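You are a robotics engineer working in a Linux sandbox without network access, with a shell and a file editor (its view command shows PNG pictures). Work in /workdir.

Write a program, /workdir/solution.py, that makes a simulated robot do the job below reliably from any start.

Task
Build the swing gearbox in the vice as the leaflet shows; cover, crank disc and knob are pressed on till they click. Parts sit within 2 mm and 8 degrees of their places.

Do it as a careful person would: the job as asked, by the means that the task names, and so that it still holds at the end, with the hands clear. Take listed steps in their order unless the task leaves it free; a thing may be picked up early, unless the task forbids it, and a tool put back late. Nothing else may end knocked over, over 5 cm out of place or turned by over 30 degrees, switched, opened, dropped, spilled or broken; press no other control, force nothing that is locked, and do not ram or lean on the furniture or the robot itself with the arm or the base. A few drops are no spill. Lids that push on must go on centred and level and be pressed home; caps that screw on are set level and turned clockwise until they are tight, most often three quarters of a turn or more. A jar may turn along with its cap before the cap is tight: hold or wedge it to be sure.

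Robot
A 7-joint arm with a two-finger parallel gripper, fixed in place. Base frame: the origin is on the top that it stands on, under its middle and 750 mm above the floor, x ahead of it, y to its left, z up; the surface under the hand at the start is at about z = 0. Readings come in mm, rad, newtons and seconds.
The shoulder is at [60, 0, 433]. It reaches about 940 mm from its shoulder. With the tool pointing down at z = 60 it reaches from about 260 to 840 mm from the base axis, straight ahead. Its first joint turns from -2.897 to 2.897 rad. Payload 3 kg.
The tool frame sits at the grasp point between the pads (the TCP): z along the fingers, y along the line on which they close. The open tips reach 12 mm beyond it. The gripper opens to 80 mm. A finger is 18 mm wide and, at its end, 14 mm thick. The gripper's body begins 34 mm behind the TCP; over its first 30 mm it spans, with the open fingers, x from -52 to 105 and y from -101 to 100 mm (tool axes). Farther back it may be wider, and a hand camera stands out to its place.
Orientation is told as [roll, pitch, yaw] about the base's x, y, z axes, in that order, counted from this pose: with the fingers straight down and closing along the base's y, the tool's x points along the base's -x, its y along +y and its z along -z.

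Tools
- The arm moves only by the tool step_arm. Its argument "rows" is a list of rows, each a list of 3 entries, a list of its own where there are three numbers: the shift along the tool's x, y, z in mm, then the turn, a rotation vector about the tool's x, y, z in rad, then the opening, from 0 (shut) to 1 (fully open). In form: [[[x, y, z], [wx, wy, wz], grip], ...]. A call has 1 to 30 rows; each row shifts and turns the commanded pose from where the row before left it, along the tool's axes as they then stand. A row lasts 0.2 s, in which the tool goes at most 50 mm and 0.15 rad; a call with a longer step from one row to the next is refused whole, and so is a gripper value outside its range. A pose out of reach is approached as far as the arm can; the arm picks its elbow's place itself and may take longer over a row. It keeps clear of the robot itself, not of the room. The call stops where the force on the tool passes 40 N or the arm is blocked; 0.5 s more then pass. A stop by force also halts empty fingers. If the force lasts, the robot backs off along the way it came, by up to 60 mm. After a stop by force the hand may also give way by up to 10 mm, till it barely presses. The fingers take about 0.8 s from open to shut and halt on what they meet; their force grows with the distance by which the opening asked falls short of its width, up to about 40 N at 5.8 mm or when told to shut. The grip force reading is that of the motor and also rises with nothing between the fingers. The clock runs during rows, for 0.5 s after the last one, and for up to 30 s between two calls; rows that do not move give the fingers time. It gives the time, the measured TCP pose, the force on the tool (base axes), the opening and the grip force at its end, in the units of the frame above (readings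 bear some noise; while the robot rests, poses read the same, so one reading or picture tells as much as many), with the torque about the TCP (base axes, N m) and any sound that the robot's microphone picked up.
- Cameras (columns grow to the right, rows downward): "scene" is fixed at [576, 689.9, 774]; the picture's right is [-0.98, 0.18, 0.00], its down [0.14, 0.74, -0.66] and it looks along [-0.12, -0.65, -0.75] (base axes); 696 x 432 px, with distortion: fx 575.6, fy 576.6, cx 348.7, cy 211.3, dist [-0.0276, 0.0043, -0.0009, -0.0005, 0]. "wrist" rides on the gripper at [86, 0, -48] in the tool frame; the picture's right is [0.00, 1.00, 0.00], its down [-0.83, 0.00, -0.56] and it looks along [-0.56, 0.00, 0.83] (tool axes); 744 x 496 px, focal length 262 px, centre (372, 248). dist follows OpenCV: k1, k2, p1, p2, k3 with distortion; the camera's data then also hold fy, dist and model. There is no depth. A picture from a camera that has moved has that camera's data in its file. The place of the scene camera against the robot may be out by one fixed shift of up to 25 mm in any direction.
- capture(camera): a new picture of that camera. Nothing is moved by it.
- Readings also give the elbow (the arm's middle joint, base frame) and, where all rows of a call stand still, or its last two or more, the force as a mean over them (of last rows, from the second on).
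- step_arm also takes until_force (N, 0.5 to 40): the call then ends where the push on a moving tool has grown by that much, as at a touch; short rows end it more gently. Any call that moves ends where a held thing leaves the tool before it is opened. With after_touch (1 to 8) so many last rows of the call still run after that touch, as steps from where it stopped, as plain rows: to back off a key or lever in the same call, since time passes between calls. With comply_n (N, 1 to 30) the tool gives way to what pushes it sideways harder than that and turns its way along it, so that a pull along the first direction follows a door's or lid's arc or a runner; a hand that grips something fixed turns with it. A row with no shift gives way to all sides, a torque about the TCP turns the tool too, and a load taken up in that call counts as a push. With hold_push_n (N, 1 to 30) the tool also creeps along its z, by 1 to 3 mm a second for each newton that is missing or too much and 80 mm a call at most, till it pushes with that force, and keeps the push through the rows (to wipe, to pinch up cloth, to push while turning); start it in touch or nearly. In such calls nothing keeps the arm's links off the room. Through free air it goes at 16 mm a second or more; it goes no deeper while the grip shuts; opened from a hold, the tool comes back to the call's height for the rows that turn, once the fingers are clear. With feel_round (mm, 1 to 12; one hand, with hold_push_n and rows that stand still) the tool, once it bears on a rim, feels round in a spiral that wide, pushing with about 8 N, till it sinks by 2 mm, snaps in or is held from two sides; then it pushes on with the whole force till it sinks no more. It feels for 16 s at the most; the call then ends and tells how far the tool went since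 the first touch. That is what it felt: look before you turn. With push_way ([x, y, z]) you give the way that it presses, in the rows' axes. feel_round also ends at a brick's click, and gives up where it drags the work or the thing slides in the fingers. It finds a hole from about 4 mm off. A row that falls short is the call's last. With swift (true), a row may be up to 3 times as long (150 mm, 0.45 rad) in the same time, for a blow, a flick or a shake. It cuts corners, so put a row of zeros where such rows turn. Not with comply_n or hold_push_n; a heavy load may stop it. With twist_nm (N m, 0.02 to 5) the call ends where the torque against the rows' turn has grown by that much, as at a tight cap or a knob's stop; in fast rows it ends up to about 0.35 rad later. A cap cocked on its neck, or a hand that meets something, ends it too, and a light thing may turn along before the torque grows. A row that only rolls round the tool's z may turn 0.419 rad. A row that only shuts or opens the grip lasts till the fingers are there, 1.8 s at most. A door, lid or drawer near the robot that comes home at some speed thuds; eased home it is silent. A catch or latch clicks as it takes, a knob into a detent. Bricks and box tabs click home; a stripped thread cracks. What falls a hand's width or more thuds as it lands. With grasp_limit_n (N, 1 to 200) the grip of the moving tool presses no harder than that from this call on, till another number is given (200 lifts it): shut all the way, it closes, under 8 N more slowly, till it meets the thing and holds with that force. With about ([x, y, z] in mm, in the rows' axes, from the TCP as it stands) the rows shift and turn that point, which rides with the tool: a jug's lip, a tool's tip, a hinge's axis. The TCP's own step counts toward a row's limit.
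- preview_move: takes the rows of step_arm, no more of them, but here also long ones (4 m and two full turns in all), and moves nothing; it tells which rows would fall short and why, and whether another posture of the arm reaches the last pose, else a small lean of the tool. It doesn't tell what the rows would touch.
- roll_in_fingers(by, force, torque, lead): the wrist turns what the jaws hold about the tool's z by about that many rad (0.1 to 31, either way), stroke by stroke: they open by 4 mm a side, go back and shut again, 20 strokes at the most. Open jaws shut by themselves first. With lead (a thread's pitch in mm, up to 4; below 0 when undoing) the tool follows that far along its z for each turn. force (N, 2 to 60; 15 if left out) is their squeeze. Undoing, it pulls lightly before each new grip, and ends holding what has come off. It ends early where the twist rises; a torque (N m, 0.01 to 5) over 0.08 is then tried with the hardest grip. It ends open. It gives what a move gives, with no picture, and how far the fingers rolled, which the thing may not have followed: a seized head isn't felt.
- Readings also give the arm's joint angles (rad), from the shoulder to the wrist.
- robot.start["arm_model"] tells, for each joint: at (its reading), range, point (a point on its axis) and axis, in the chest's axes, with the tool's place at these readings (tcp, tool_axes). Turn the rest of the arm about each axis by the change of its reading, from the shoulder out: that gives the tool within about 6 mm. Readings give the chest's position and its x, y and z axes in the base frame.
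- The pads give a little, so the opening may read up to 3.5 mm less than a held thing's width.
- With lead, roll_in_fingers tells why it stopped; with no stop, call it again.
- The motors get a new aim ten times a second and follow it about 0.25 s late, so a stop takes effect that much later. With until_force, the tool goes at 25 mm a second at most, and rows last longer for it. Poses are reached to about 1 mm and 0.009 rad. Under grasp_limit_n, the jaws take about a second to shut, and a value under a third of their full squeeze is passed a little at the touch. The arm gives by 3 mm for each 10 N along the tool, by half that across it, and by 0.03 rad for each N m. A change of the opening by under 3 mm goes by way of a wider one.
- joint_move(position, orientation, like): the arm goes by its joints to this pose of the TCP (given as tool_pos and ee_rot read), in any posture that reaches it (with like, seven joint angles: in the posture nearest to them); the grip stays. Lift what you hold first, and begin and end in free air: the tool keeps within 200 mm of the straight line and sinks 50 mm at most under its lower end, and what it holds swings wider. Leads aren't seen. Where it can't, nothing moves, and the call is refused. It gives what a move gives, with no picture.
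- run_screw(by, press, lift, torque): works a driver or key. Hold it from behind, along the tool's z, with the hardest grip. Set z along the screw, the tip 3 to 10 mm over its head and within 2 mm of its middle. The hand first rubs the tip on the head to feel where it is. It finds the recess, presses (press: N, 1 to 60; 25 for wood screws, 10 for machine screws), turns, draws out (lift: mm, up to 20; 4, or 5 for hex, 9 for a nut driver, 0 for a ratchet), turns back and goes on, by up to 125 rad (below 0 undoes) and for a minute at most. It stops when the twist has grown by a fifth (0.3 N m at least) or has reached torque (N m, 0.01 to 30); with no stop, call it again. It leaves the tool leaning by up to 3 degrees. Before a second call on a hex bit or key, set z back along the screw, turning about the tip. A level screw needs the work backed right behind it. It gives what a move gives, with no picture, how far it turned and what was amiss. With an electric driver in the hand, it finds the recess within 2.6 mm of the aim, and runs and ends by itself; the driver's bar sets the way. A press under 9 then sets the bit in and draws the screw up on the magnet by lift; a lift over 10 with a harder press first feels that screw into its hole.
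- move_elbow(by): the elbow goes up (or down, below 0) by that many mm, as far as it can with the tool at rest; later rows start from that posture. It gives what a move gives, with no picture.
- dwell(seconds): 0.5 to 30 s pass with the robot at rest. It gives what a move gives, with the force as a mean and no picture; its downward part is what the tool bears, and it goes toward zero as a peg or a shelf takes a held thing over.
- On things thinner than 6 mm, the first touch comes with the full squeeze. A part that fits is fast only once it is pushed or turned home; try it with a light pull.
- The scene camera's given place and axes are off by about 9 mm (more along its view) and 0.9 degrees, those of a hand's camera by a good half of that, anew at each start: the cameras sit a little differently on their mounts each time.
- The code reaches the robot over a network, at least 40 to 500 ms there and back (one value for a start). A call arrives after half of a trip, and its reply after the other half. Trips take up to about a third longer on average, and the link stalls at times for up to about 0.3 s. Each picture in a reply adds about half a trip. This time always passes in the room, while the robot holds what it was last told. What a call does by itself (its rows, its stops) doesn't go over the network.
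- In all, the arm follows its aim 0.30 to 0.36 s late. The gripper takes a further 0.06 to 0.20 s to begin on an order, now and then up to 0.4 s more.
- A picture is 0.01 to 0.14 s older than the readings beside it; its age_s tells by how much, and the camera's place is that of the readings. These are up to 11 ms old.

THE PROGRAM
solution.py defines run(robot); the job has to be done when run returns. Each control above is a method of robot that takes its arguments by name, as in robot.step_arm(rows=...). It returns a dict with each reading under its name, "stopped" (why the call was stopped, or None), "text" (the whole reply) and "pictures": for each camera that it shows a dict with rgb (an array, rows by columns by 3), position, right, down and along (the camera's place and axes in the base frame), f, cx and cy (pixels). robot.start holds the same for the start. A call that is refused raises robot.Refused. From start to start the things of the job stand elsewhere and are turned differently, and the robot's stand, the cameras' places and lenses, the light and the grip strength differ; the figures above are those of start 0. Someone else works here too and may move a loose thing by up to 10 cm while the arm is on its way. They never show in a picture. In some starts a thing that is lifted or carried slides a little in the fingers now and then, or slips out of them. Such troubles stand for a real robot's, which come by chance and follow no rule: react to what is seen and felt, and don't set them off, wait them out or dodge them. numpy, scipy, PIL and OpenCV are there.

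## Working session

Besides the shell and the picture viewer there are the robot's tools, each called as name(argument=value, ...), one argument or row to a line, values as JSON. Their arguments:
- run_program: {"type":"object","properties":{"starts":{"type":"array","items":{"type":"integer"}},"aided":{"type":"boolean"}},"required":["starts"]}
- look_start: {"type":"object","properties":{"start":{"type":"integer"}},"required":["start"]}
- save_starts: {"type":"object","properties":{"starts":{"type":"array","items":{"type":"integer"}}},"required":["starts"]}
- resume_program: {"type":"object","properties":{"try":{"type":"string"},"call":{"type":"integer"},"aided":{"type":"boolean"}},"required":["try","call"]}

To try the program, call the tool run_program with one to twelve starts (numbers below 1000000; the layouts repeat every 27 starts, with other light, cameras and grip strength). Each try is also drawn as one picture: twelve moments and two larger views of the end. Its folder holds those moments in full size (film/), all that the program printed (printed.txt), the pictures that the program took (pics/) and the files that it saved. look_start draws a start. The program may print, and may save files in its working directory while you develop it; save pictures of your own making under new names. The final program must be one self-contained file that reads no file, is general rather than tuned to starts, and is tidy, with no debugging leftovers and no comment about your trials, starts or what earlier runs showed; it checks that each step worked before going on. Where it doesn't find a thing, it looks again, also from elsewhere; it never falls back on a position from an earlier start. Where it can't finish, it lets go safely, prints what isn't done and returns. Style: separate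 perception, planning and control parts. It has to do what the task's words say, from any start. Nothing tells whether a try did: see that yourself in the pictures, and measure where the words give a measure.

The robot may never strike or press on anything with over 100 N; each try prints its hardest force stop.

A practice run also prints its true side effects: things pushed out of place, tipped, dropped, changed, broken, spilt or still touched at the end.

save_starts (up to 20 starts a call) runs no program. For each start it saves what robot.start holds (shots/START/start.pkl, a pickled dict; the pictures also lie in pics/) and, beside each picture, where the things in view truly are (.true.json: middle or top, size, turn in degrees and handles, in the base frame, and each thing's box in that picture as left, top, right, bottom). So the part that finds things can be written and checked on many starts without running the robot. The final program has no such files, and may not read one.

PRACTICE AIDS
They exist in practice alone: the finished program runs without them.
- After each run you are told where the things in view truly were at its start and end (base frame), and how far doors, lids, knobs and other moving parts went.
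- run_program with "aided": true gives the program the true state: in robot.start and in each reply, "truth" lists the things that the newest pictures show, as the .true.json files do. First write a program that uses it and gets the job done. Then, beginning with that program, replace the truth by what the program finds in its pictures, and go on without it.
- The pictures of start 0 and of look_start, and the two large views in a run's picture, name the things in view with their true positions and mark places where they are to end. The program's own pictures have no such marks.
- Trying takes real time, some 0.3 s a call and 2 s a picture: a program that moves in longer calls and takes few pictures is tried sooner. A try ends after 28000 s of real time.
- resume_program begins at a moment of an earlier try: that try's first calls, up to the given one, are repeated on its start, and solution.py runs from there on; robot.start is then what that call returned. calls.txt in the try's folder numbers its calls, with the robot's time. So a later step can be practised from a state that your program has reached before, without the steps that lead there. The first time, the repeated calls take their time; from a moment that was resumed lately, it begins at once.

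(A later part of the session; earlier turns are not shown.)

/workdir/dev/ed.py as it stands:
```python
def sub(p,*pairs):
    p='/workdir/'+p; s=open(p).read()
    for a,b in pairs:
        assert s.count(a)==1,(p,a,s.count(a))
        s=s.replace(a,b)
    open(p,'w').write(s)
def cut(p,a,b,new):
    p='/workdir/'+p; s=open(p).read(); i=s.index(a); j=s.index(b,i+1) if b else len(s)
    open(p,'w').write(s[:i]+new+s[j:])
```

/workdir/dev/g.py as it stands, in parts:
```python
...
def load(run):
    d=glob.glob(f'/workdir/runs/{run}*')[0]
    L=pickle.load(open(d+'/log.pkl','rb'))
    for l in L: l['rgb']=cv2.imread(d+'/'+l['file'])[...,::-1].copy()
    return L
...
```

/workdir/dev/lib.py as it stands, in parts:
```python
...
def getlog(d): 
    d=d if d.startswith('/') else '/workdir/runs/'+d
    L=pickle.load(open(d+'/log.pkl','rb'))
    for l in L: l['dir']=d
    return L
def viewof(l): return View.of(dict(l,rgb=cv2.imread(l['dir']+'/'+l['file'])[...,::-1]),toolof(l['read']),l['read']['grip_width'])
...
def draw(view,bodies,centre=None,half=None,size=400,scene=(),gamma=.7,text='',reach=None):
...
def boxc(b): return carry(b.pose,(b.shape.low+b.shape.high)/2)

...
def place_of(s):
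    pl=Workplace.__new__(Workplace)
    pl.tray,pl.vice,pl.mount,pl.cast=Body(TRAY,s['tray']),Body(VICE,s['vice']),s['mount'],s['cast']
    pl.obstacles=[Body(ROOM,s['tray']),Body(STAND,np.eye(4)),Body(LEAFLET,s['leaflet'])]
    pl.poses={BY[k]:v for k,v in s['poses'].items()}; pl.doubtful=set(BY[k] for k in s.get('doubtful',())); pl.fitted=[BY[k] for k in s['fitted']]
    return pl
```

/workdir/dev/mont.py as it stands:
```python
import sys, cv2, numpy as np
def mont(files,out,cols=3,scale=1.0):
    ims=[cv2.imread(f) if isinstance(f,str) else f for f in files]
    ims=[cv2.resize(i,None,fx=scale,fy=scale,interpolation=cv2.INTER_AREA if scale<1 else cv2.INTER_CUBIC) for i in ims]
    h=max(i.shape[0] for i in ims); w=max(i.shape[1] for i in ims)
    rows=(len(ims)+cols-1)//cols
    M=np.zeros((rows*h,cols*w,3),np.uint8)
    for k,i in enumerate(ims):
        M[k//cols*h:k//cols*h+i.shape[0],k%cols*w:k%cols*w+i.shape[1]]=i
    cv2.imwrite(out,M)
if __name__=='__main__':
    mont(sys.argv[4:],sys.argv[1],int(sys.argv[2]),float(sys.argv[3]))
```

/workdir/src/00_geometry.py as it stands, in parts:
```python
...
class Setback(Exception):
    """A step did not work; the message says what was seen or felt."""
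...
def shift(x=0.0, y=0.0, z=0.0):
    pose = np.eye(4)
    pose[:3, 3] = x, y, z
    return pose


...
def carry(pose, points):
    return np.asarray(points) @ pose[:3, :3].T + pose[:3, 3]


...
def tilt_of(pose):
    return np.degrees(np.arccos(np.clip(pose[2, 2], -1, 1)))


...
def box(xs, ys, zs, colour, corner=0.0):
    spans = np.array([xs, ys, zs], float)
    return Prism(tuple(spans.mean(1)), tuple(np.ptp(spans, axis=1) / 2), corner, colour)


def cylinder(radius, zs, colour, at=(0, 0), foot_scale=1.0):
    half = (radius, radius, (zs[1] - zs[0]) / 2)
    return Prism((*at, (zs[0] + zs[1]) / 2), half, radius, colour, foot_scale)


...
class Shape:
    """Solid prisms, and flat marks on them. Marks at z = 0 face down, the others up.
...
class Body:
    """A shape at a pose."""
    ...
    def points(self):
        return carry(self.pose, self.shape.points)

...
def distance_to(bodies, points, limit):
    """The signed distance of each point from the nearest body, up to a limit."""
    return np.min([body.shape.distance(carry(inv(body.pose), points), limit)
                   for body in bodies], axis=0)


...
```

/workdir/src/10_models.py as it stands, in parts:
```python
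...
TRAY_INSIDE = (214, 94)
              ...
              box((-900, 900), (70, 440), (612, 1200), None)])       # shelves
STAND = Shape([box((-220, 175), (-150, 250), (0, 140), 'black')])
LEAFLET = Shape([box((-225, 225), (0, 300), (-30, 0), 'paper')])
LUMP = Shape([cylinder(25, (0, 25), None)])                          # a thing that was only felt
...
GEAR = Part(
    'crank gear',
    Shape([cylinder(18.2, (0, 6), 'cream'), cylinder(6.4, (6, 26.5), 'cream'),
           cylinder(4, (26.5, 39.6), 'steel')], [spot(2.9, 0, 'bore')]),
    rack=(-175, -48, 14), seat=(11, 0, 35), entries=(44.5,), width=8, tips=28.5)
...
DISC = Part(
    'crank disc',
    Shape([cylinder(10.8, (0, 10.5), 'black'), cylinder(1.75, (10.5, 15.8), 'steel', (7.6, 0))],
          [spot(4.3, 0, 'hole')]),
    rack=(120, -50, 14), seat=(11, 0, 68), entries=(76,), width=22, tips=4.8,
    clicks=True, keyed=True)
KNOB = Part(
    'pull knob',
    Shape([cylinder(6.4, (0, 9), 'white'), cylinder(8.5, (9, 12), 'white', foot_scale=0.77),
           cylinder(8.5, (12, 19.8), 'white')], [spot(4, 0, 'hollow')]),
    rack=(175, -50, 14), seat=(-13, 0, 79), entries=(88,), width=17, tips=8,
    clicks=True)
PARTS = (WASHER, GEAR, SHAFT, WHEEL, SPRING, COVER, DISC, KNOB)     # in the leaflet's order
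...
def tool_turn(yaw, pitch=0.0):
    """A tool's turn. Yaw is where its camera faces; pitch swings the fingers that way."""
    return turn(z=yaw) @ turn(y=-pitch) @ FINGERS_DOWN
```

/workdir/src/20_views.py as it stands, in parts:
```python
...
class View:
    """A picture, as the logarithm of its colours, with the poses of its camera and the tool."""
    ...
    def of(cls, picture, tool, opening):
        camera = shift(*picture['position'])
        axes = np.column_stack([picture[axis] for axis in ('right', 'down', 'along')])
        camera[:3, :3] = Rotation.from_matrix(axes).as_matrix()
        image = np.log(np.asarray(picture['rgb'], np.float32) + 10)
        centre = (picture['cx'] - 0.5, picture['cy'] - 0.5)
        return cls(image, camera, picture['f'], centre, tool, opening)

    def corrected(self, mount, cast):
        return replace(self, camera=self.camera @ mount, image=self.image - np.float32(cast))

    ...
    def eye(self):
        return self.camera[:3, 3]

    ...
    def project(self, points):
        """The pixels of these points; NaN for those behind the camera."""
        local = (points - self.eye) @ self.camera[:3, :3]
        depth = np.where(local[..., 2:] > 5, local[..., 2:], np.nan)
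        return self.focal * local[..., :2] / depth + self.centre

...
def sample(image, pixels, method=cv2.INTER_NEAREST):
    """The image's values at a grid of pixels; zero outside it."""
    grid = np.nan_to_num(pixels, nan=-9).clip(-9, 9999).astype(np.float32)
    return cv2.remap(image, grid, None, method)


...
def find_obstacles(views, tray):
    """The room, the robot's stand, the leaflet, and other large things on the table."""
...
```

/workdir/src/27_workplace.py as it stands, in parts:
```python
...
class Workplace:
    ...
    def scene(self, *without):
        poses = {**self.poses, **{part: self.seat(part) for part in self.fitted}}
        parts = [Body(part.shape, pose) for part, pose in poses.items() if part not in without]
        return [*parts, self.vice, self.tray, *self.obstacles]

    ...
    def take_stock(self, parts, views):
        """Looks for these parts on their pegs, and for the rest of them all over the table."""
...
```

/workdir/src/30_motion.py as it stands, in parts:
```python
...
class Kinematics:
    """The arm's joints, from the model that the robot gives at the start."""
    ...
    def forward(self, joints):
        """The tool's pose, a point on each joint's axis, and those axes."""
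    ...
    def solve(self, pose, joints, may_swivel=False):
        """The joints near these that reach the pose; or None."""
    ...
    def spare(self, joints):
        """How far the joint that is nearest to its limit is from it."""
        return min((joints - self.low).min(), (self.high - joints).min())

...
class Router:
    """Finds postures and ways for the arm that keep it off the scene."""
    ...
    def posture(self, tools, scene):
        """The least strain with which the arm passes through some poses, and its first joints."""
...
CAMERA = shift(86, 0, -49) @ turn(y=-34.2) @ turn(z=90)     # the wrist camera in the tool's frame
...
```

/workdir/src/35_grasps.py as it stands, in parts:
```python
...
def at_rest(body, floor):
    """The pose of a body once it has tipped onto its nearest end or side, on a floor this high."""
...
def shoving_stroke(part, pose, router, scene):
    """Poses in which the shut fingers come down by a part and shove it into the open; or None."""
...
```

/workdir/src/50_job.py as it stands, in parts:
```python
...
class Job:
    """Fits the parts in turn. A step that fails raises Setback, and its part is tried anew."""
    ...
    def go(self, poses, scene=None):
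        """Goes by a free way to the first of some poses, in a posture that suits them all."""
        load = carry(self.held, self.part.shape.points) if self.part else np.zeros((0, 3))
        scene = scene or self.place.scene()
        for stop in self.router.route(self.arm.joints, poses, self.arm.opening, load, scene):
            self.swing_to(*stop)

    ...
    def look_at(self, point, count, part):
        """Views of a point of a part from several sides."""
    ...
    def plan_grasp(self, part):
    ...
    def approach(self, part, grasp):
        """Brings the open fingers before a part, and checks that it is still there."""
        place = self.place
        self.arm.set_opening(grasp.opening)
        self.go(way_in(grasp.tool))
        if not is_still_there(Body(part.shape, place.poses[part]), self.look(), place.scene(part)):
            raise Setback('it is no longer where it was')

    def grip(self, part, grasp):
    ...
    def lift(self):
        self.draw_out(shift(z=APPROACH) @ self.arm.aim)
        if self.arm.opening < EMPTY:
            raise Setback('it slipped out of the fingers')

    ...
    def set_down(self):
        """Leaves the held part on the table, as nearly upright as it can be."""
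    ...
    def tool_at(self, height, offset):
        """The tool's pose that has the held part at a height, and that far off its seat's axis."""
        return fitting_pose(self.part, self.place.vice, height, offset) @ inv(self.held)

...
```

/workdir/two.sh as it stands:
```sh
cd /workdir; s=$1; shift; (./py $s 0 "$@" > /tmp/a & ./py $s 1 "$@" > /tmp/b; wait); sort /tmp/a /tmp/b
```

```bash
cd /workdir && ls runs/040_start101 runs/040_start101/film; ls runs/040_start101/pics | wc -l; head -c 600 runs/040_start101/calls.txt; grep -n -i -E "pop|snap" runs/040_start101/calls.txt | cut -c1-200; cat dev/resume.py
```

```text
runs/040_start101:
calls.txt
film
film.png
pics
printed.txt
solution.py

runs/040_start101/film:
00_0s.png
01_59s.png
02_110s.png
03_173s.png
04_274s.png
05_438s.png
06_724s.png
07_901s.png
08_1114s.png
09_1375s.png
10_1695s.png
11_2079s.png
812
1 0.1 s capture
2 0.4 s capture
3 3.8 s step_arm
4 4.0 s capture
5 7.6 s joint_move
6 7.8 s capture
7 10.1 s joint_move
8 10.5 s capture
9 12.8 s joint_move
10 13.1 s capture
11 16.9 s joint_move
12 17.1 s capture
13 20.9 s joint_move
14 21.2 s capture
15 41.2 s step_arm
16 44.7 s joint_move
17 47.8 s joint_move
18 48.1 s capture
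19 50.5 s step_arm
20 51.6 s joint_move
21 53.2 s step_arm
22 55.5 s step_arm
23 56.9 s joint_move
24 59.1 s joint_move
25 60.3 s joint_move
26 60.5 s capture
27 62.8 s step_arm
28 64.0 s joint_move
29 65.2 s joint_move
30 66.4 s joint_move
31 68.1 s step_arm
32 69.3 

def resumed(robot,run_name):
    """A Job in the state that the last capture at or before this call logged."""
    NOW=robot.dwell(seconds=0.5)['time_s']-0.6
    C=[l.split() for l in open(f'/workdir/runs/{run_name}/calls.txt') if l[0].isdigit() and 'capture' in l]
    call=int(min(C[::-1],key=lambda c:abs(float(c[1])-NOW))[0]); note('resumed at',call)
    L=[l for l in _pk.load(open(f'/workdir/runs/{run_name}/log.pkl','rb')) if l['n']<=call]; s=L[-1]['state']
    n=int(run_name.split('start')[1].split('_')[0]); by={p.name:p for p in PARTS}
    try: st=_pk.load(open(f'/workdir/runs/{run_name}/start.pkl','rb'))
    except OSError: st=_pk.load(open(f'/workdir/shots/{n}/start.pkl','rb'))
    spy=Spy(robot); spy.start=st; job=Job(spy)
    job.arm.readings=spy.dwell(seconds=0.5); job.arm.aim=job.arm.tool
    job.arm.grip=0.0 if s['part'] else job.arm.opening/80
    pl=job.place=Workplace.__new__(Workplace)
    pl.tray,pl.vice,pl.mount,pl.cast=Body(TRAY,s['tray']),Body(VICE,s['vice']),s['mount'],s['cast']
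    pl.obstacles=[Body(ROOM,s['tray']),Body(STAND,np.eye(4)),Body(LEAFLET,s['leaflet'])]
    pl.poses={by[k]:v for k,v in s['poses'].items()}; pl.doubtful=set(by[k] for k in s.get('doubtful',()))
    job.router=Router(job.kinematics,pl.tray); job.part=s['part'] and by[s['part']]; job.held=s['held']; pl.fitted=[by[k] for k in s['fitted']]
    return job,spy
def run(robot):
    job,spy=resumed(robot,FROM)
    try: experiment(job,spy)
    except Exception: note(_tb.format_exc()); raise
    finally: _pk.dump(spy.log,open('log.pkl','wb'))
```

View /workdir/runs/040_start102/film.png

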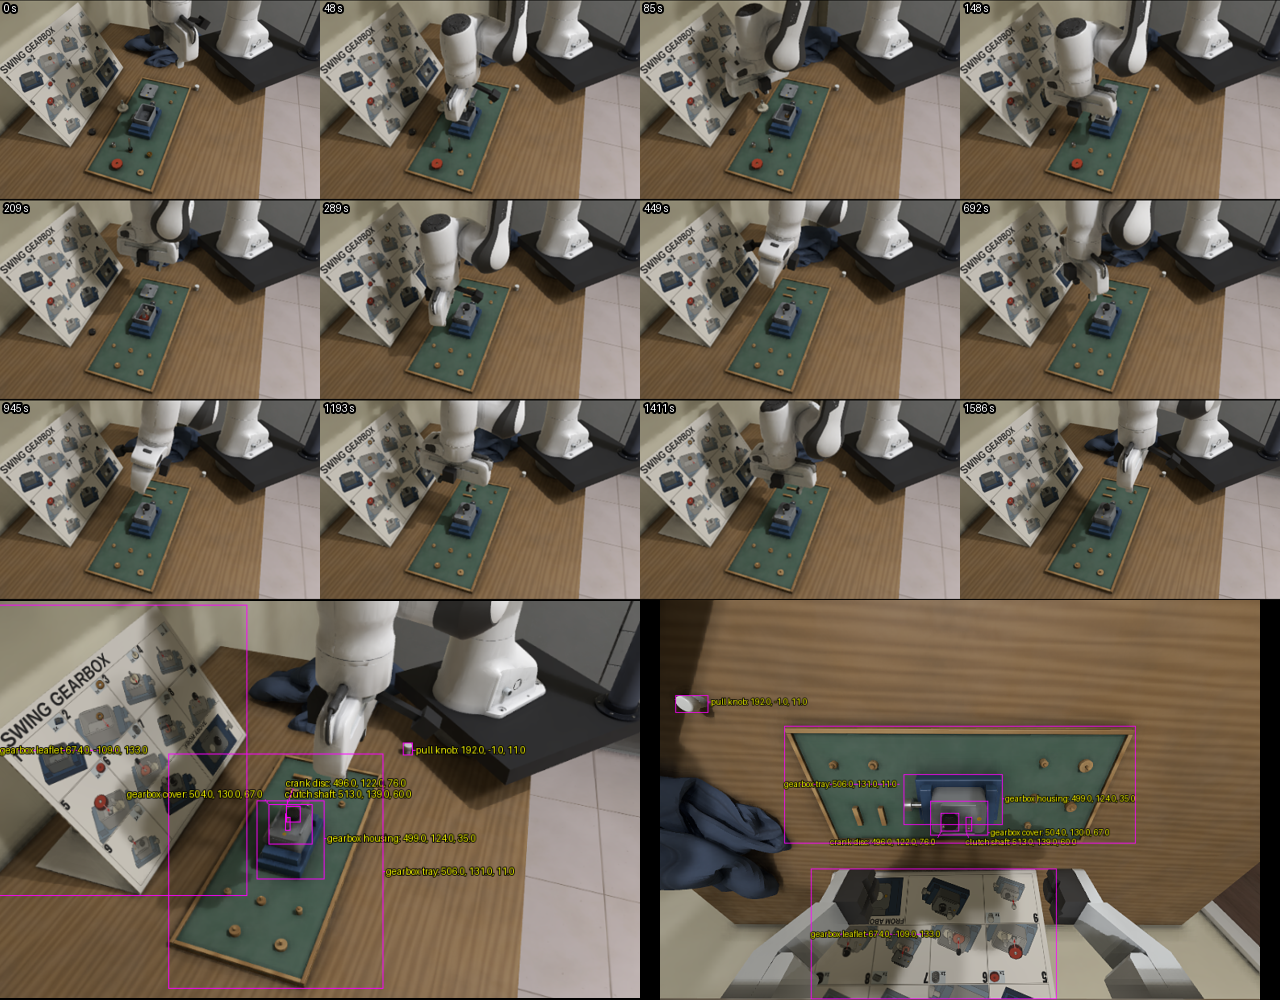

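```bash
cd /workdir && cat > /tmp/t.py <<'E'
from lib import *
for d in sorted(glob.glob('/workdir/runs/0[23]*')):
    if not os.path.exists(d+'/log.pkl') or '032_' in d: continue
    L=getlog(d)
    if not L or 'state' not in L[0]: continue
    for p in PARTS:
        first=None
        for l in L:
            t=l['truth'].get(p.name); s=l['state']
            if not t or not s: continue
            if s['part']==p.name: break
            c=carry(inv(s['tray']),t['centre'])
            if first is None: first=c,t
            elif norm(c-first[0])>4: print(d[14:],p.name,first[0].round(),c.round(),'%.0f'%norm(c-first[0]),first[1].get('tilt'),t.get('tilt'),l['tag'],l['part']); break
ims=[]
for d in ('030_start8','035_start36','039_start47','031_start21'):
    L=getlog(d); l=L[-1]; pl=place_of(l['state']); B=Body(Shape([box((-200,150),(-125,230),(70,100),'black')]),np.eye(4))
    vs=[pl.corrected(viewof(x)) for x in L[2:]]; P=np.array([[150,y,85.] for y in range(-120,230,20)])
    vs.sort(key=lambda v:-sample(v.clear,v.project(P[None])).sum()/norm(v.eye[:2])); ims+=[draw(v,[B],size=560,gamma=.5) for v in vs[:1]]
mont(ims,'/workdir/v/a.png',2)
E
./py /tmp/t.py
```

```text
027_start4 pull knob [ 180. -115.   11.] [ 253. -157.   11.] 84 0 0 fetch/plan_grasp/locate/look_at/look crank disc
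031_start12 thrust washer [-115.  -55.   19.] [-108.  -57.   14.] 9 0 90 review/resurvey/survey thrust washer
031_start23 pull knob [-64. 150.  11.] [ -8. 126.  11.] 61 0 0 fetch/approach/look pull knob
033_start18 crank gear [-20. 121.  26.] [ 47. 141.  21.] 70 25 0 inspect/look_at/look thrust washer
033_start2 gearbox cover [145.  40.  21.] [463. 214.  22.] 362 0 24 locate/look_at/look thrust washer
034_start4 pull knob [ 180. -115.   11.] [  83. -136.   11.] 99 0 0 fetch/approach/look pull knob
035_start3 crank disc [   2. -115.    8.] [  47. -137.    8.] 51 0 0 fetch/approach/look crank disc
036_start35 crank gear [-66. 128.  21.] [-50. 136.  21.] 18 0 0 locate/look_at/look crank gear
037_start35 crank gear [-66. 127.  21.] [-107.  128.   21.] 41 0 0 locate/look_at/look crank gear
037_start35 crank disc [ 63. -84.  18.] [ 81. -69.  16.] 24 15 0 locate/look_at/look crank disc
037_start35 pull knob [ 96. -14.  19.] [ 92. -36.  19.] 22 180 180 locate/look_at/look pull knob
039_start40 crank disc [67. 86. 19.] [97. 29. 16.] 65 19 0 fetch/approach/look crank disc/tmp/t.py:19: RuntimeWarning: overflow encountered in scalar negative
  vs.sort(key=lambda v:-sample(v.clear,v.project(P[None])).sum()/norm(v.eye[:2])); ims+=[draw(v,[B],size=560,gamma=.5) for v in vs[:1]]
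```

View /workdir/v/a.png

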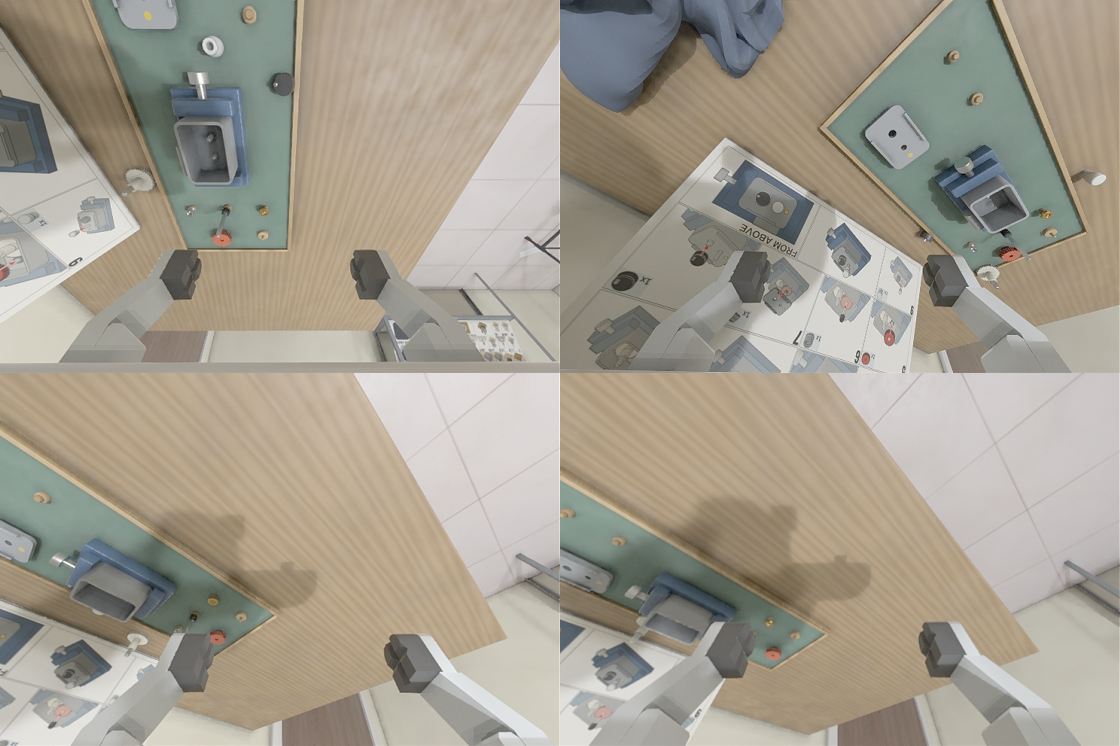

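```bash
cd /workdir && cat > /tmp/t.py <<'E'
from lib import *
ims=[]
for d in ('030_start8','035_start36','039_start47','031_start21'):
    L=getlog(d); l=L[-1]; pl=place_of(l['state']); B=Body(Shape([box((-200,150),(-125,230),(70,100),'black')]),np.eye(4))
    vs=[pl.corrected(viewof(x)) for x in L[2:]]; P=np.array([[150,y,85.] for y in range(-120,230,20)])
    vs.sort(key=lambda v:-1.*sample(v.clear,v.project(P[None])).sum()/norm(v.eye[:2])); ims+=[draw(v,[B],size=560,gamma=.5) for v in vs[:1]]
mont(ims,'/workdir/v/a.png',2)
E
./py /tmp/t.py
```

```text
(no output)
```

View /workdir/v/a.png

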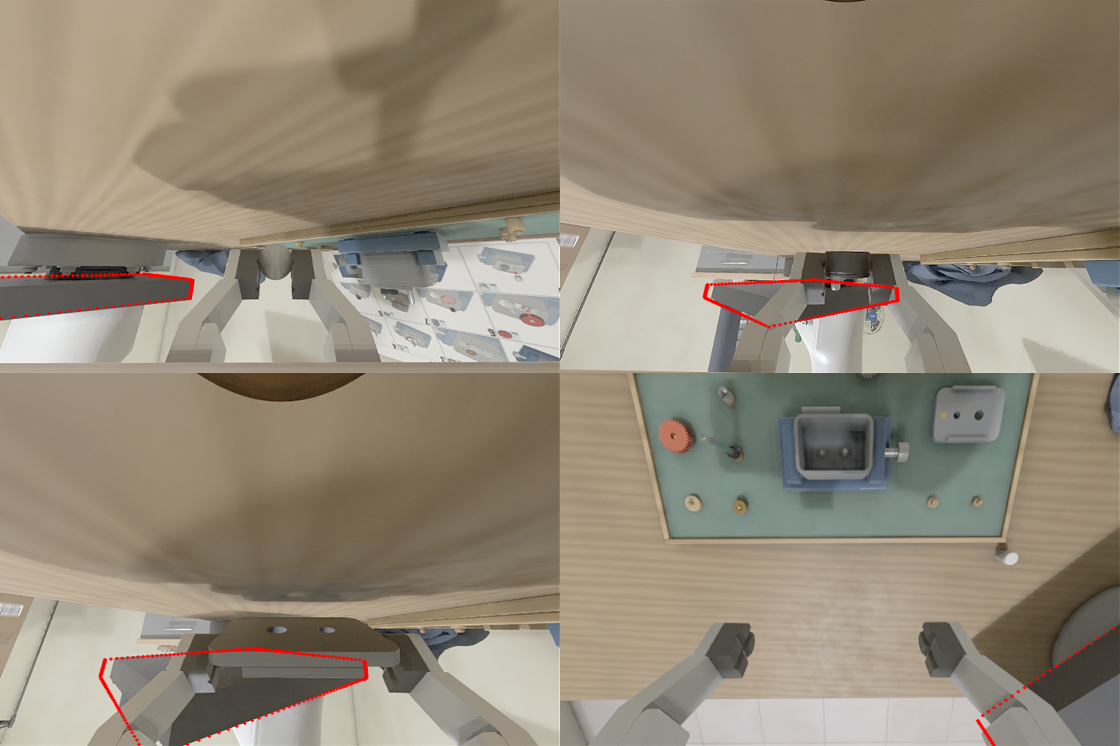

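```bash
cd /workdir && cat > /tmp/e1.py <<'E'
from ed import *
sub('src/10_models.py',("STAND = Shape([box((-220, 175), (-150, 250), (0, 140), 'black')])\n",
"""STAND = Shape([cylinder(125, (0, 66), None), box((-205, 155), (-130, 235), (66, 104), None),
               cylinder(100, (104, 330), None)])                     # in the base frame
"""))
E
./py /tmp/e1.py; cat > dev/mkplaces.py <<'E'
from lib import *
D={}
for d in sorted(glob.glob('/workdir/runs/03[01345]*')+glob.glob('/workdir/runs/029*')):
    n=int(d.split('start')[1])%27
    if n in D or not os.path.exists(d+'/start.pkl'): continue
    L=getlog(d); l=[l for l in L if l['state']][0]; pl=place_of(l['state']); vs=[pl.corrected(viewof(x)) for x in L if x['tag']=='get_bearings/survey']
    pl.obstacles=find_obstacles(vs,pl.tray); pl.take_stock(PARTS,vs); s=dict(l['state'],poses={p.name:P for p,P in pl.poses.items()})
    D[n]=(s,[(b.shape.low,b.shape.high) for b in pl.obstacles[3:]],pickle.load(open(d+'/start.pkl','rb')))
    for p in PARTS:
        e=norm(boxc(Body(p.shape,pl.poses[p]))-l['truth'][p.name]['centre']) if p in pl.poses else 999
        if e>6: print(n,p.name,e)
pickle.dump(D,open('/workdir/dev/places.pkl','wb')); print(sorted(D))
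E
cat >> dev/lib.py <<'E'
class FakeArm:
    def __init__(s,K,q): s.K=K; s.joints=np.array(q); s.opening=80; s.force=np.zeros(3); s.aim=s.tool; s.sounds=''
    @property
    def tool(s): return s.K.forward(s.joints)[0]
    def jump(s,pose,joints=None):
        q=s.K.solve(pose,s.joints if joints is None else joints,True)
        if q is None or s.K.spare(q)<0: raise Setback('fake: out of reach')
        s.joints=q; s.aim=pose
    settle=jump
    def slide(s,pose,step=15,touch=None): s.jump(pose); return False
    def set_opening(s,o,squeeze=0): s.opening=o or s.width; return True
def fakejob(n):
    s,H,st=pickle.load(open('/workdir/dev/places.pkl','rb'))[n]; j=Job.__new__(Job); pl=j.place=place_of(s); pl.trails={}
    pl.obstacles+=[Body(Shape([box(*zip(a,b),None,30)]),pl.tray.pose) for a,b in H]
    j.kinematics=Kinematics(st); j.router=Router(j.kinematics,pl.tray); j.part=j.held=None
    j.look=lambda: type('V',(),dict(eye=carry(j.arm.tool,CAMERA[:3,3])))
    return j
E
cat > dev/t_moved.py <<'E'
import lib
from lib import *
lib.is_still_there=lambda *a: True
half=int(sys.argv[1]); N=int(sys.argv[2]); k=0; layouts=[int(x) for x in sys.argv[3:]] or range(27)
for n in list(layouts)[half::2]:
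  for p in (GEAR,DISC,KNOB):
    for i in range(N):
        rng=np.random.default_rng([n,PARTS.index(p),i]); j=fakejob(n); pl=j.place; pl.fitted=list(PARTS[:PARTS.index(p)]); [pl.poses.pop(q) for q in pl.fitted]; sc=pl.scene(p); P=pl.poses[p]
        while i:
            a=rng.uniform(0,6.3); Q=shift(*rng.uniform(70,100)*np.array([np.cos(a),np.sin(a)]))@pl.poses[p]; c=carry(inv(pl.tray.pose),Q[:3,3]); floor=pl.tray.pose[2,3]+8*(abs(c[:2])<TRAY_INSIDE).all()
            P=at_rest(Body(p.shape,Q),floor) if not 45<tilt_of(Q)<135 else shift(z=floor-Body(p.shape,Q).points[:,2].min())@Q
            b=Body(p.shape,P); pts=b.points; pts[:,2]=pts[:,2].clip(floor+4.6)
            if distance_to(sc,pts,9).min()>4.5: break
        pl.poses[p]=P; m=carry(P,p.shape.middle); k+=1
        while (q:=j.router.posture([pl.vice.pose@shift(0,-30,135)@tool_turn(rng.uniform(0,360))],sc)[1]) is None: pass
        j.arm=FakeArm(j.kinematics,q); stage='look'; t0=time.time()
        try:
            V=j.look_at(m,3,p)
            if len(V)<3: raise Setback('%d views'%len(V))
            stage='plan'; g=j.plan_grasp(p)
            if not g: raise Setback('no grasp; shove %s'%(shoving_stroke(p,P,j.router,sc) is not None))
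            j.arm.width=g.width; stage='approach'; j.approach(p,g); stage='grip'; j.grip(p,g); j.lift(); stage='carry'
            if g.for_fitting: j.go([j.tool_at(h,(0,0)) for h in (p.hover,p.lowest)])
            else: j.set_down()
        except Setback as e: print('%2d'%n,p.name,i,carry(inv(pl.tray.pose),m).round(),'r %.0f tilt %.0f'%(norm(m[:2]),tilt_of(P)),stage,e)
print(k,'cases')
E
./py mkplaces.py
```

```text
5 pull knob 7.645906794771683
[0, 1, 2, 3, 4, 5, 6, 7, 8, 9, 10, 11, 12, 13, 14, 15, 16, 17, 18, 19, 20, 21, 22, 23, 24, 25, 26]
```

```bash
cd /workdir && time sh two.sh t_moved.py 7 2>&1 | tail -70
```

```text
Still running in the background as job /tmp/bash_jobs.1000/f26fb8d686ad (pid 10534).
```

```bash
cd /workdir && ps aux | grep t_moved | head -3 | cut -c1-150; cat /tmp/a /tmp/b | head -50; sed -n '170,260p' runs/040_start101/calls.txt | awk '{printf "%s:%d%s ", $1,$2,substr($4,1,1)}'; ls runs/040_start101/pics | sed -n '60,100p' | grep png | tr '\n' ' '
```

```text
agent    10536  0.0  0.1   5260  4208 ?        S    22:30   0:00 sh two.sh t_moved.py 7
agent    10538  0.0  0.0   5260  1984 ?        S    22:30   0:00 sh two.sh t_moved.py 7
 4 crank disc 5 [283. 119.   5.] r 851 tilt 0 plan no grasp; shove False
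10 crank gear 4 [-150. -146.    9.] r 323 tilt 0 carry there is no free way for the arm
294 cases
170:298c 171:305s 172:306j 173:309j 174:310j 175:311c 176:313s 177:314j 178:315j 179:317s 180:319s 181:321j 182:324j 183:325j 184:325c 185:327s 186:328j 187:329j 188:332s 189:333s 190:336s 191:338s 192:339j 193:339c 194:341j 195:342c 196:345s 197:349j 198:349c 199:351j 200:351c 201:354j 202:354c 203:358j 204:358c 205:362j 206:362c 207:367j 208:367c 209:370j 210:370c 211:372j 212:372c 213:381j 214:385j 215:385c 216:387j 217:387c 218:390j 219:390c 220:394j 221:394c 222:398j 223:398c 224:409j 225:412j 226:413c 227:415j 228:415c 229:418j 230:418c 231:422j 232:422c 233:426j 234:426c 235:437j 236:440j 237:440c 238:442j 239:443c 240:445j 241:445c 242:449j 243:449c 244:453j 245:454c 246:465j 247:468j 248:468c 249:470j 250:470c 251:473j 252:473c 253:477j 254:477c 255:481j 256:481c 257:487j 258:487c 259:490j 260:490c 1015_wrist.png 1017_wrist.png 1019_wrist.png 1021_wrist.png 1024_wrist.png 1026_wrist.png 1028_wrist.png 1030_wrist.png 1032_wrist.png 1036_wrist.png 1038_wrist.png 1040_wrist.png 1042_wrist.png 1044_wrist.png 1047_wrist.png 1049_wrist.png 1051_wrist.png 1053_wrist.png 1055_wrist.png 1058_wrist.png 1060_wrist.png 
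```

```bash
cd /workdir && kill -INT 10540; sleep 1; kill 10540; tail -5 /tmp/bash_jobs.1000/f26fb8d686ad/stdout; sed -n '130,170p' runs/040_start101/calls.txt | awk '{printf "%s:%d%s ", $1,$2,substr($4,1,1)}';  ls runs/040_start101/pics | grep -E '^(1[6-9].|20.|21.|22.|23.)_.*png' | tr '\n' ' '; cat runs/040_start101/pics/004_wrist.json | head -c 600
```

```text
 7 crank gear 3 [-325. -116.    9.] r 201 tilt 0 carry there is no free way for the arm
 7 crank gear 5 [-318. -131.    9.] r 200 tilt 0 carry there is no free way for the arm
 7 crank gear 6 [-322.  -71.    9.] r 228 tilt 0 carry there is no free way for the arm
10 crank gear 4 [-150. -146.    9.] r 323 tilt 0 carry there is no free way for the arm
294 cases
130:235c 131:237j 132:237c 133:240s 134:242j 135:245j 136:246j 137:247c 138:249s 139:250j 140:251j 141:254s 142:256s 143:258j 144:260j 145:262j 146:262c 147:264s 148:265j 149:266j 150:267s 151:268j 152:269j 153:272s 154:274s 155:276s 156:277s 157:280j 158:280c 159:282j 160:282c 161:285j 162:287j 163:289j 164:289c 165:291j 166:291c 167:293j 168:296j 169:298j 170:298c 160_wrist.png 166_wrist.png 176_wrist.png 189_wrist.png 191_wrist.png 196_wrist.png 198_wrist.png 202_wrist.png 208_wrist.png 218_wrist.png 228_wrist.png 230_wrist.png 233_wrist.png 235_wrist.png 237_wrist.png {"position": [313.1, -17.4, 248.7], "right": [-0.0001, 1.0, 0.0001], "down": [0.8279, -0.0001, 0.5609], "along": [0.5609, 0.0002, -0.8279], "f": 262.1, "cx": 372.0, "cy": 248.0, "age_s": 0.087}bash: kill: (10540) - No such process
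```

```bash
cd /workdir && grep -v '^ *[~^]' /tmp/bash_jobs.1000/f26fb8d686ad/stdout | cut -c1-130 | head -40; cat > dev/t_pics.py <<'E'
from lib import *
d='/workdir/runs/'+sys.argv[1]; C=[int(l.split()[0]) for l in open(d+'/calls.txt') if 'capture' in l]
F=sorted(glob.glob(d+'/pics/*.png'),key=lambda f:int(os.path.basename(f).split('_')[0]))[-len(C):]; ims=[]
for c in map(int,sys.argv[2].split(',')):
    f=F[C.index(c)]; J=json.load(open(f[:-3]+'json')); v=View.of(dict(J,rgb=cv2.imread(f)[...,::-1]),np.eye(4),80)
    ims.append(draw(v,[],np.array(eval(sys.argv[3]),float),60,380,text=str(c)))
mont(ims,'/workdir/v/a.png',3)
E
./py t_pics.py 040_start101 158,160,184,193,195,200 '(435,60,70)'
```

```text
Traceback (most recent call last):
  File "/workdir/dev/t_moved.py", line 18, in <module>
    V=j.look_at(m,3,p)
  File "/tmp/sol_10540.py", line 1659, in look_at
    pose = viewing_pose(self.router, point, self.arm.tool, eyes, self.place.scene(),
  File "/tmp/sol_10540.py", line 1273, in viewing_pose
    and router.strain([pose], scene) < EASY):
  File "/tmp/sol_10540.py", line 1161, in strain
    return self.posture(tools, scene)[0]
  File "/tmp/sol_10540.py", line 1150, in posture
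    postures = self.kinematics.follow(tools, swivel)
  File "/tmp/sol_10540.py", line 1083, in follow
    joints = self.solve(pose, joints)
  File "/tmp/sol_10540.py", line 1071, in solve
    jacobian = np.hstack([np.cross(axes, tool[:3, 3] - points) / 1000, axes]).T * ease
KeyboardInterrupt
 4 crank disc 5 [283. 119.   5.] r 851 tilt 0 plan no grasp; shove False
 5 crank disc 3 [-31.  62.  18.] r 624 tilt 180 carry there is no free way for the arm
 7 crank gear 3 [-325. -116.    9.] r 201 tilt 0 carry there is no free way for the arm
 7 crank gear 5 [-318. -131.    9.] r 200 tilt 0 carry there is no free way for the arm
 7 crank gear 6 [-322.  -71.    9.] r 228 tilt 0 carry there is no free way for the arm
10 crank gear 4 [-150. -146.    9.] r 323 tilt 0 carry there is no free way for the arm
294 cases
```

View /workdir/v/a.png

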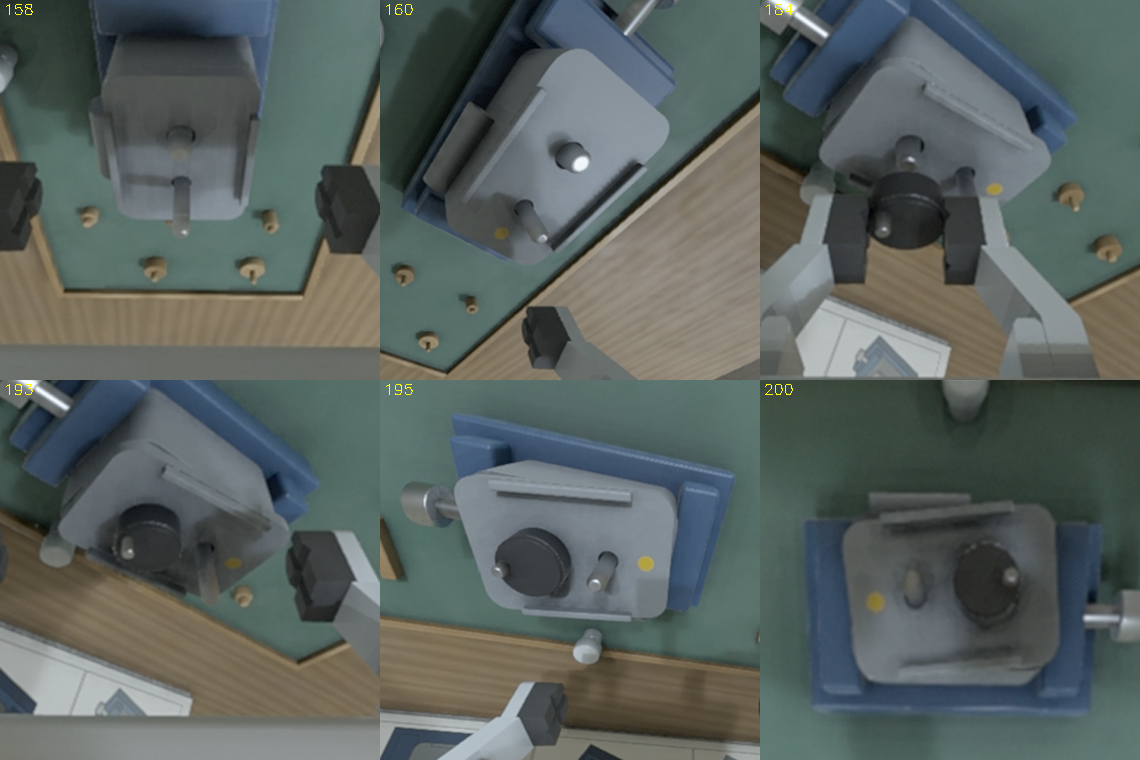

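```bash
cd /workdir && cp solution.py /tmp/final_v1.py && cat > solution.py <<'E'
def run(robot):
    def show(t,r): print(t,r['tool_pos'],r['ee_rot'],r['ft_force'],r['grip_width'],r['grip_force'],[l for l in r['text'].splitlines() if 'heard' in l])
    r=robot.start; show('start',r); w=r['grip_width']
    robot.capture(camera='wrist')
    show('open',robot.step_arm(rows=[[[0,0,0],[0,0,0],(w+7)/80]]*2,grasp_limit_n=200))
    robot.capture(camera='wrist')
    show('up',robot.step_arm(rows=[[[0,0,-12],[0,0,0],(w+7)/80]]*3,until_force=8))
E
python - <<'E'
import json
for f in ('218','228'): print(json.load(open(f'/workdir/runs/040_start101/pics/{f}_wrist.json'))['position'])
E
```

```text
[340.8, 57.4, 153.6]
[325.7, 59.6, 147.5]
```

resume_program(
  try="040_start101",
  call=188,
)

```text
start 101: the program ran to its end; ended at 337 s after 4 calls; force stops 0; side effects: none; picture: runs/041_start101/film.png
truly, at the start (base frame, mm): thrust washer middle [477.0, 180.0, 20.0], turned -135.0 degrees; crank gear middle [600.0, 1.0, 21.0], turned 144.0 degrees; clutch shaft middle [520.0, 138.0, 42.0], turned -135.0 degrees; worm wheel middle [573.0, 170.0, 20.0], turned -135.0 degrees; clutch spring middle [559.0, 99.0, 20.0], turned -135.0 degrees; gearbox cover middle [361.0, -71.0, 21.0], turned -135.0 degrees; crank disc middle [450.0, -26.0, 16.0], turned 177.0 degrees; pull knob middle [491.0, -4.0, 19.0], turned 17.0 degrees; gearbox leaflet middle [652.0, -156.0, 133.0], turned -133.0 degrees; gearbox housing middle [429.0, 54.0, 35.0], turned -135.0 degrees; gearbox tray middle [435.0, 60.0, 11.0], turned -135.0 degrees; blue work shorts middle [166.0, -315.0, 29.0], its own corners (two of the hem, then the upper outer ends) [[110.0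, -323.0, 2.0], [185.0, -384.0, 1.0], [185.0, -391.0, 35.0], [105.0, -377.0, 1.0]], the middle of its top edge [237.0, -370.0, 55.0], 24% lying open
truly, at the end (base frame, mm): clutch shaft middle [441.0, 69.0, 60.0], turned -145.0 degrees; gearbox cover middle [432.0, 60.0, 67.0], turned -129.0 degrees; crank disc middle [425.0, 51.0, 76.0], turned -134.0 degrees; pull knob middle [491.0, -4.0, 19.0], turned 17.0 degrees; gearbox housing middle [428.0, 53.0, 35.0], turned -135.0 degrees; gearbox tray middle [435.0, 60.0, 11.0], turned -135.0 degrees; gearbox leaflet middle [652.0, -156.0, 133.0], turned -133.0 degrees
start [426.4, 50.7, 84.0] [0.004, -0.002, -0.085] [-0.1, 0.6, 10.8] 20.9 44.3 ['heard: snap']
open [426.4, 50.7, 84.1] [0.004, -0.002, -0.085] [-1.4, -0.4, -0.9] 27.8 0.1 []
up [425.0, 50.7, 114.6] [-0.005, -0.002, -0.085] [-0.3, -0.2, -0.7] 27.8 0.0 []
```

```bash
cd /workdir && ls && wc -l src/*.py && cat final.sh mk.sh
```

```text
__pycache__
dev
final.sh
loc.sh
mk.sh
notes.txt
pics
py
runs
shots
solution.py
src
start0
two.sh
v
  225 src/00_geometry.py
  191 src/10_models.py
  258 src/20_views.py
  240 src/25_parts.py
  118 src/27_workplace.py
  245 src/30_motion.py
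  229 src/35_grasps.py
  100 src/40_arm.py
  414 src/50_job.py
 2020 total
cd /workdir; cat src/*.py | grep -vE '^\s*(if .*: )?note\(' > solution.py; python -m py_compile solution.py && grep -n 'note' solution.py; awk 'length>100{print FILENAME":"FNR": "$0}' solution.py | wc -l
cd /workdir; cat src/*.py dev/spy.py $1 > solution.py
```

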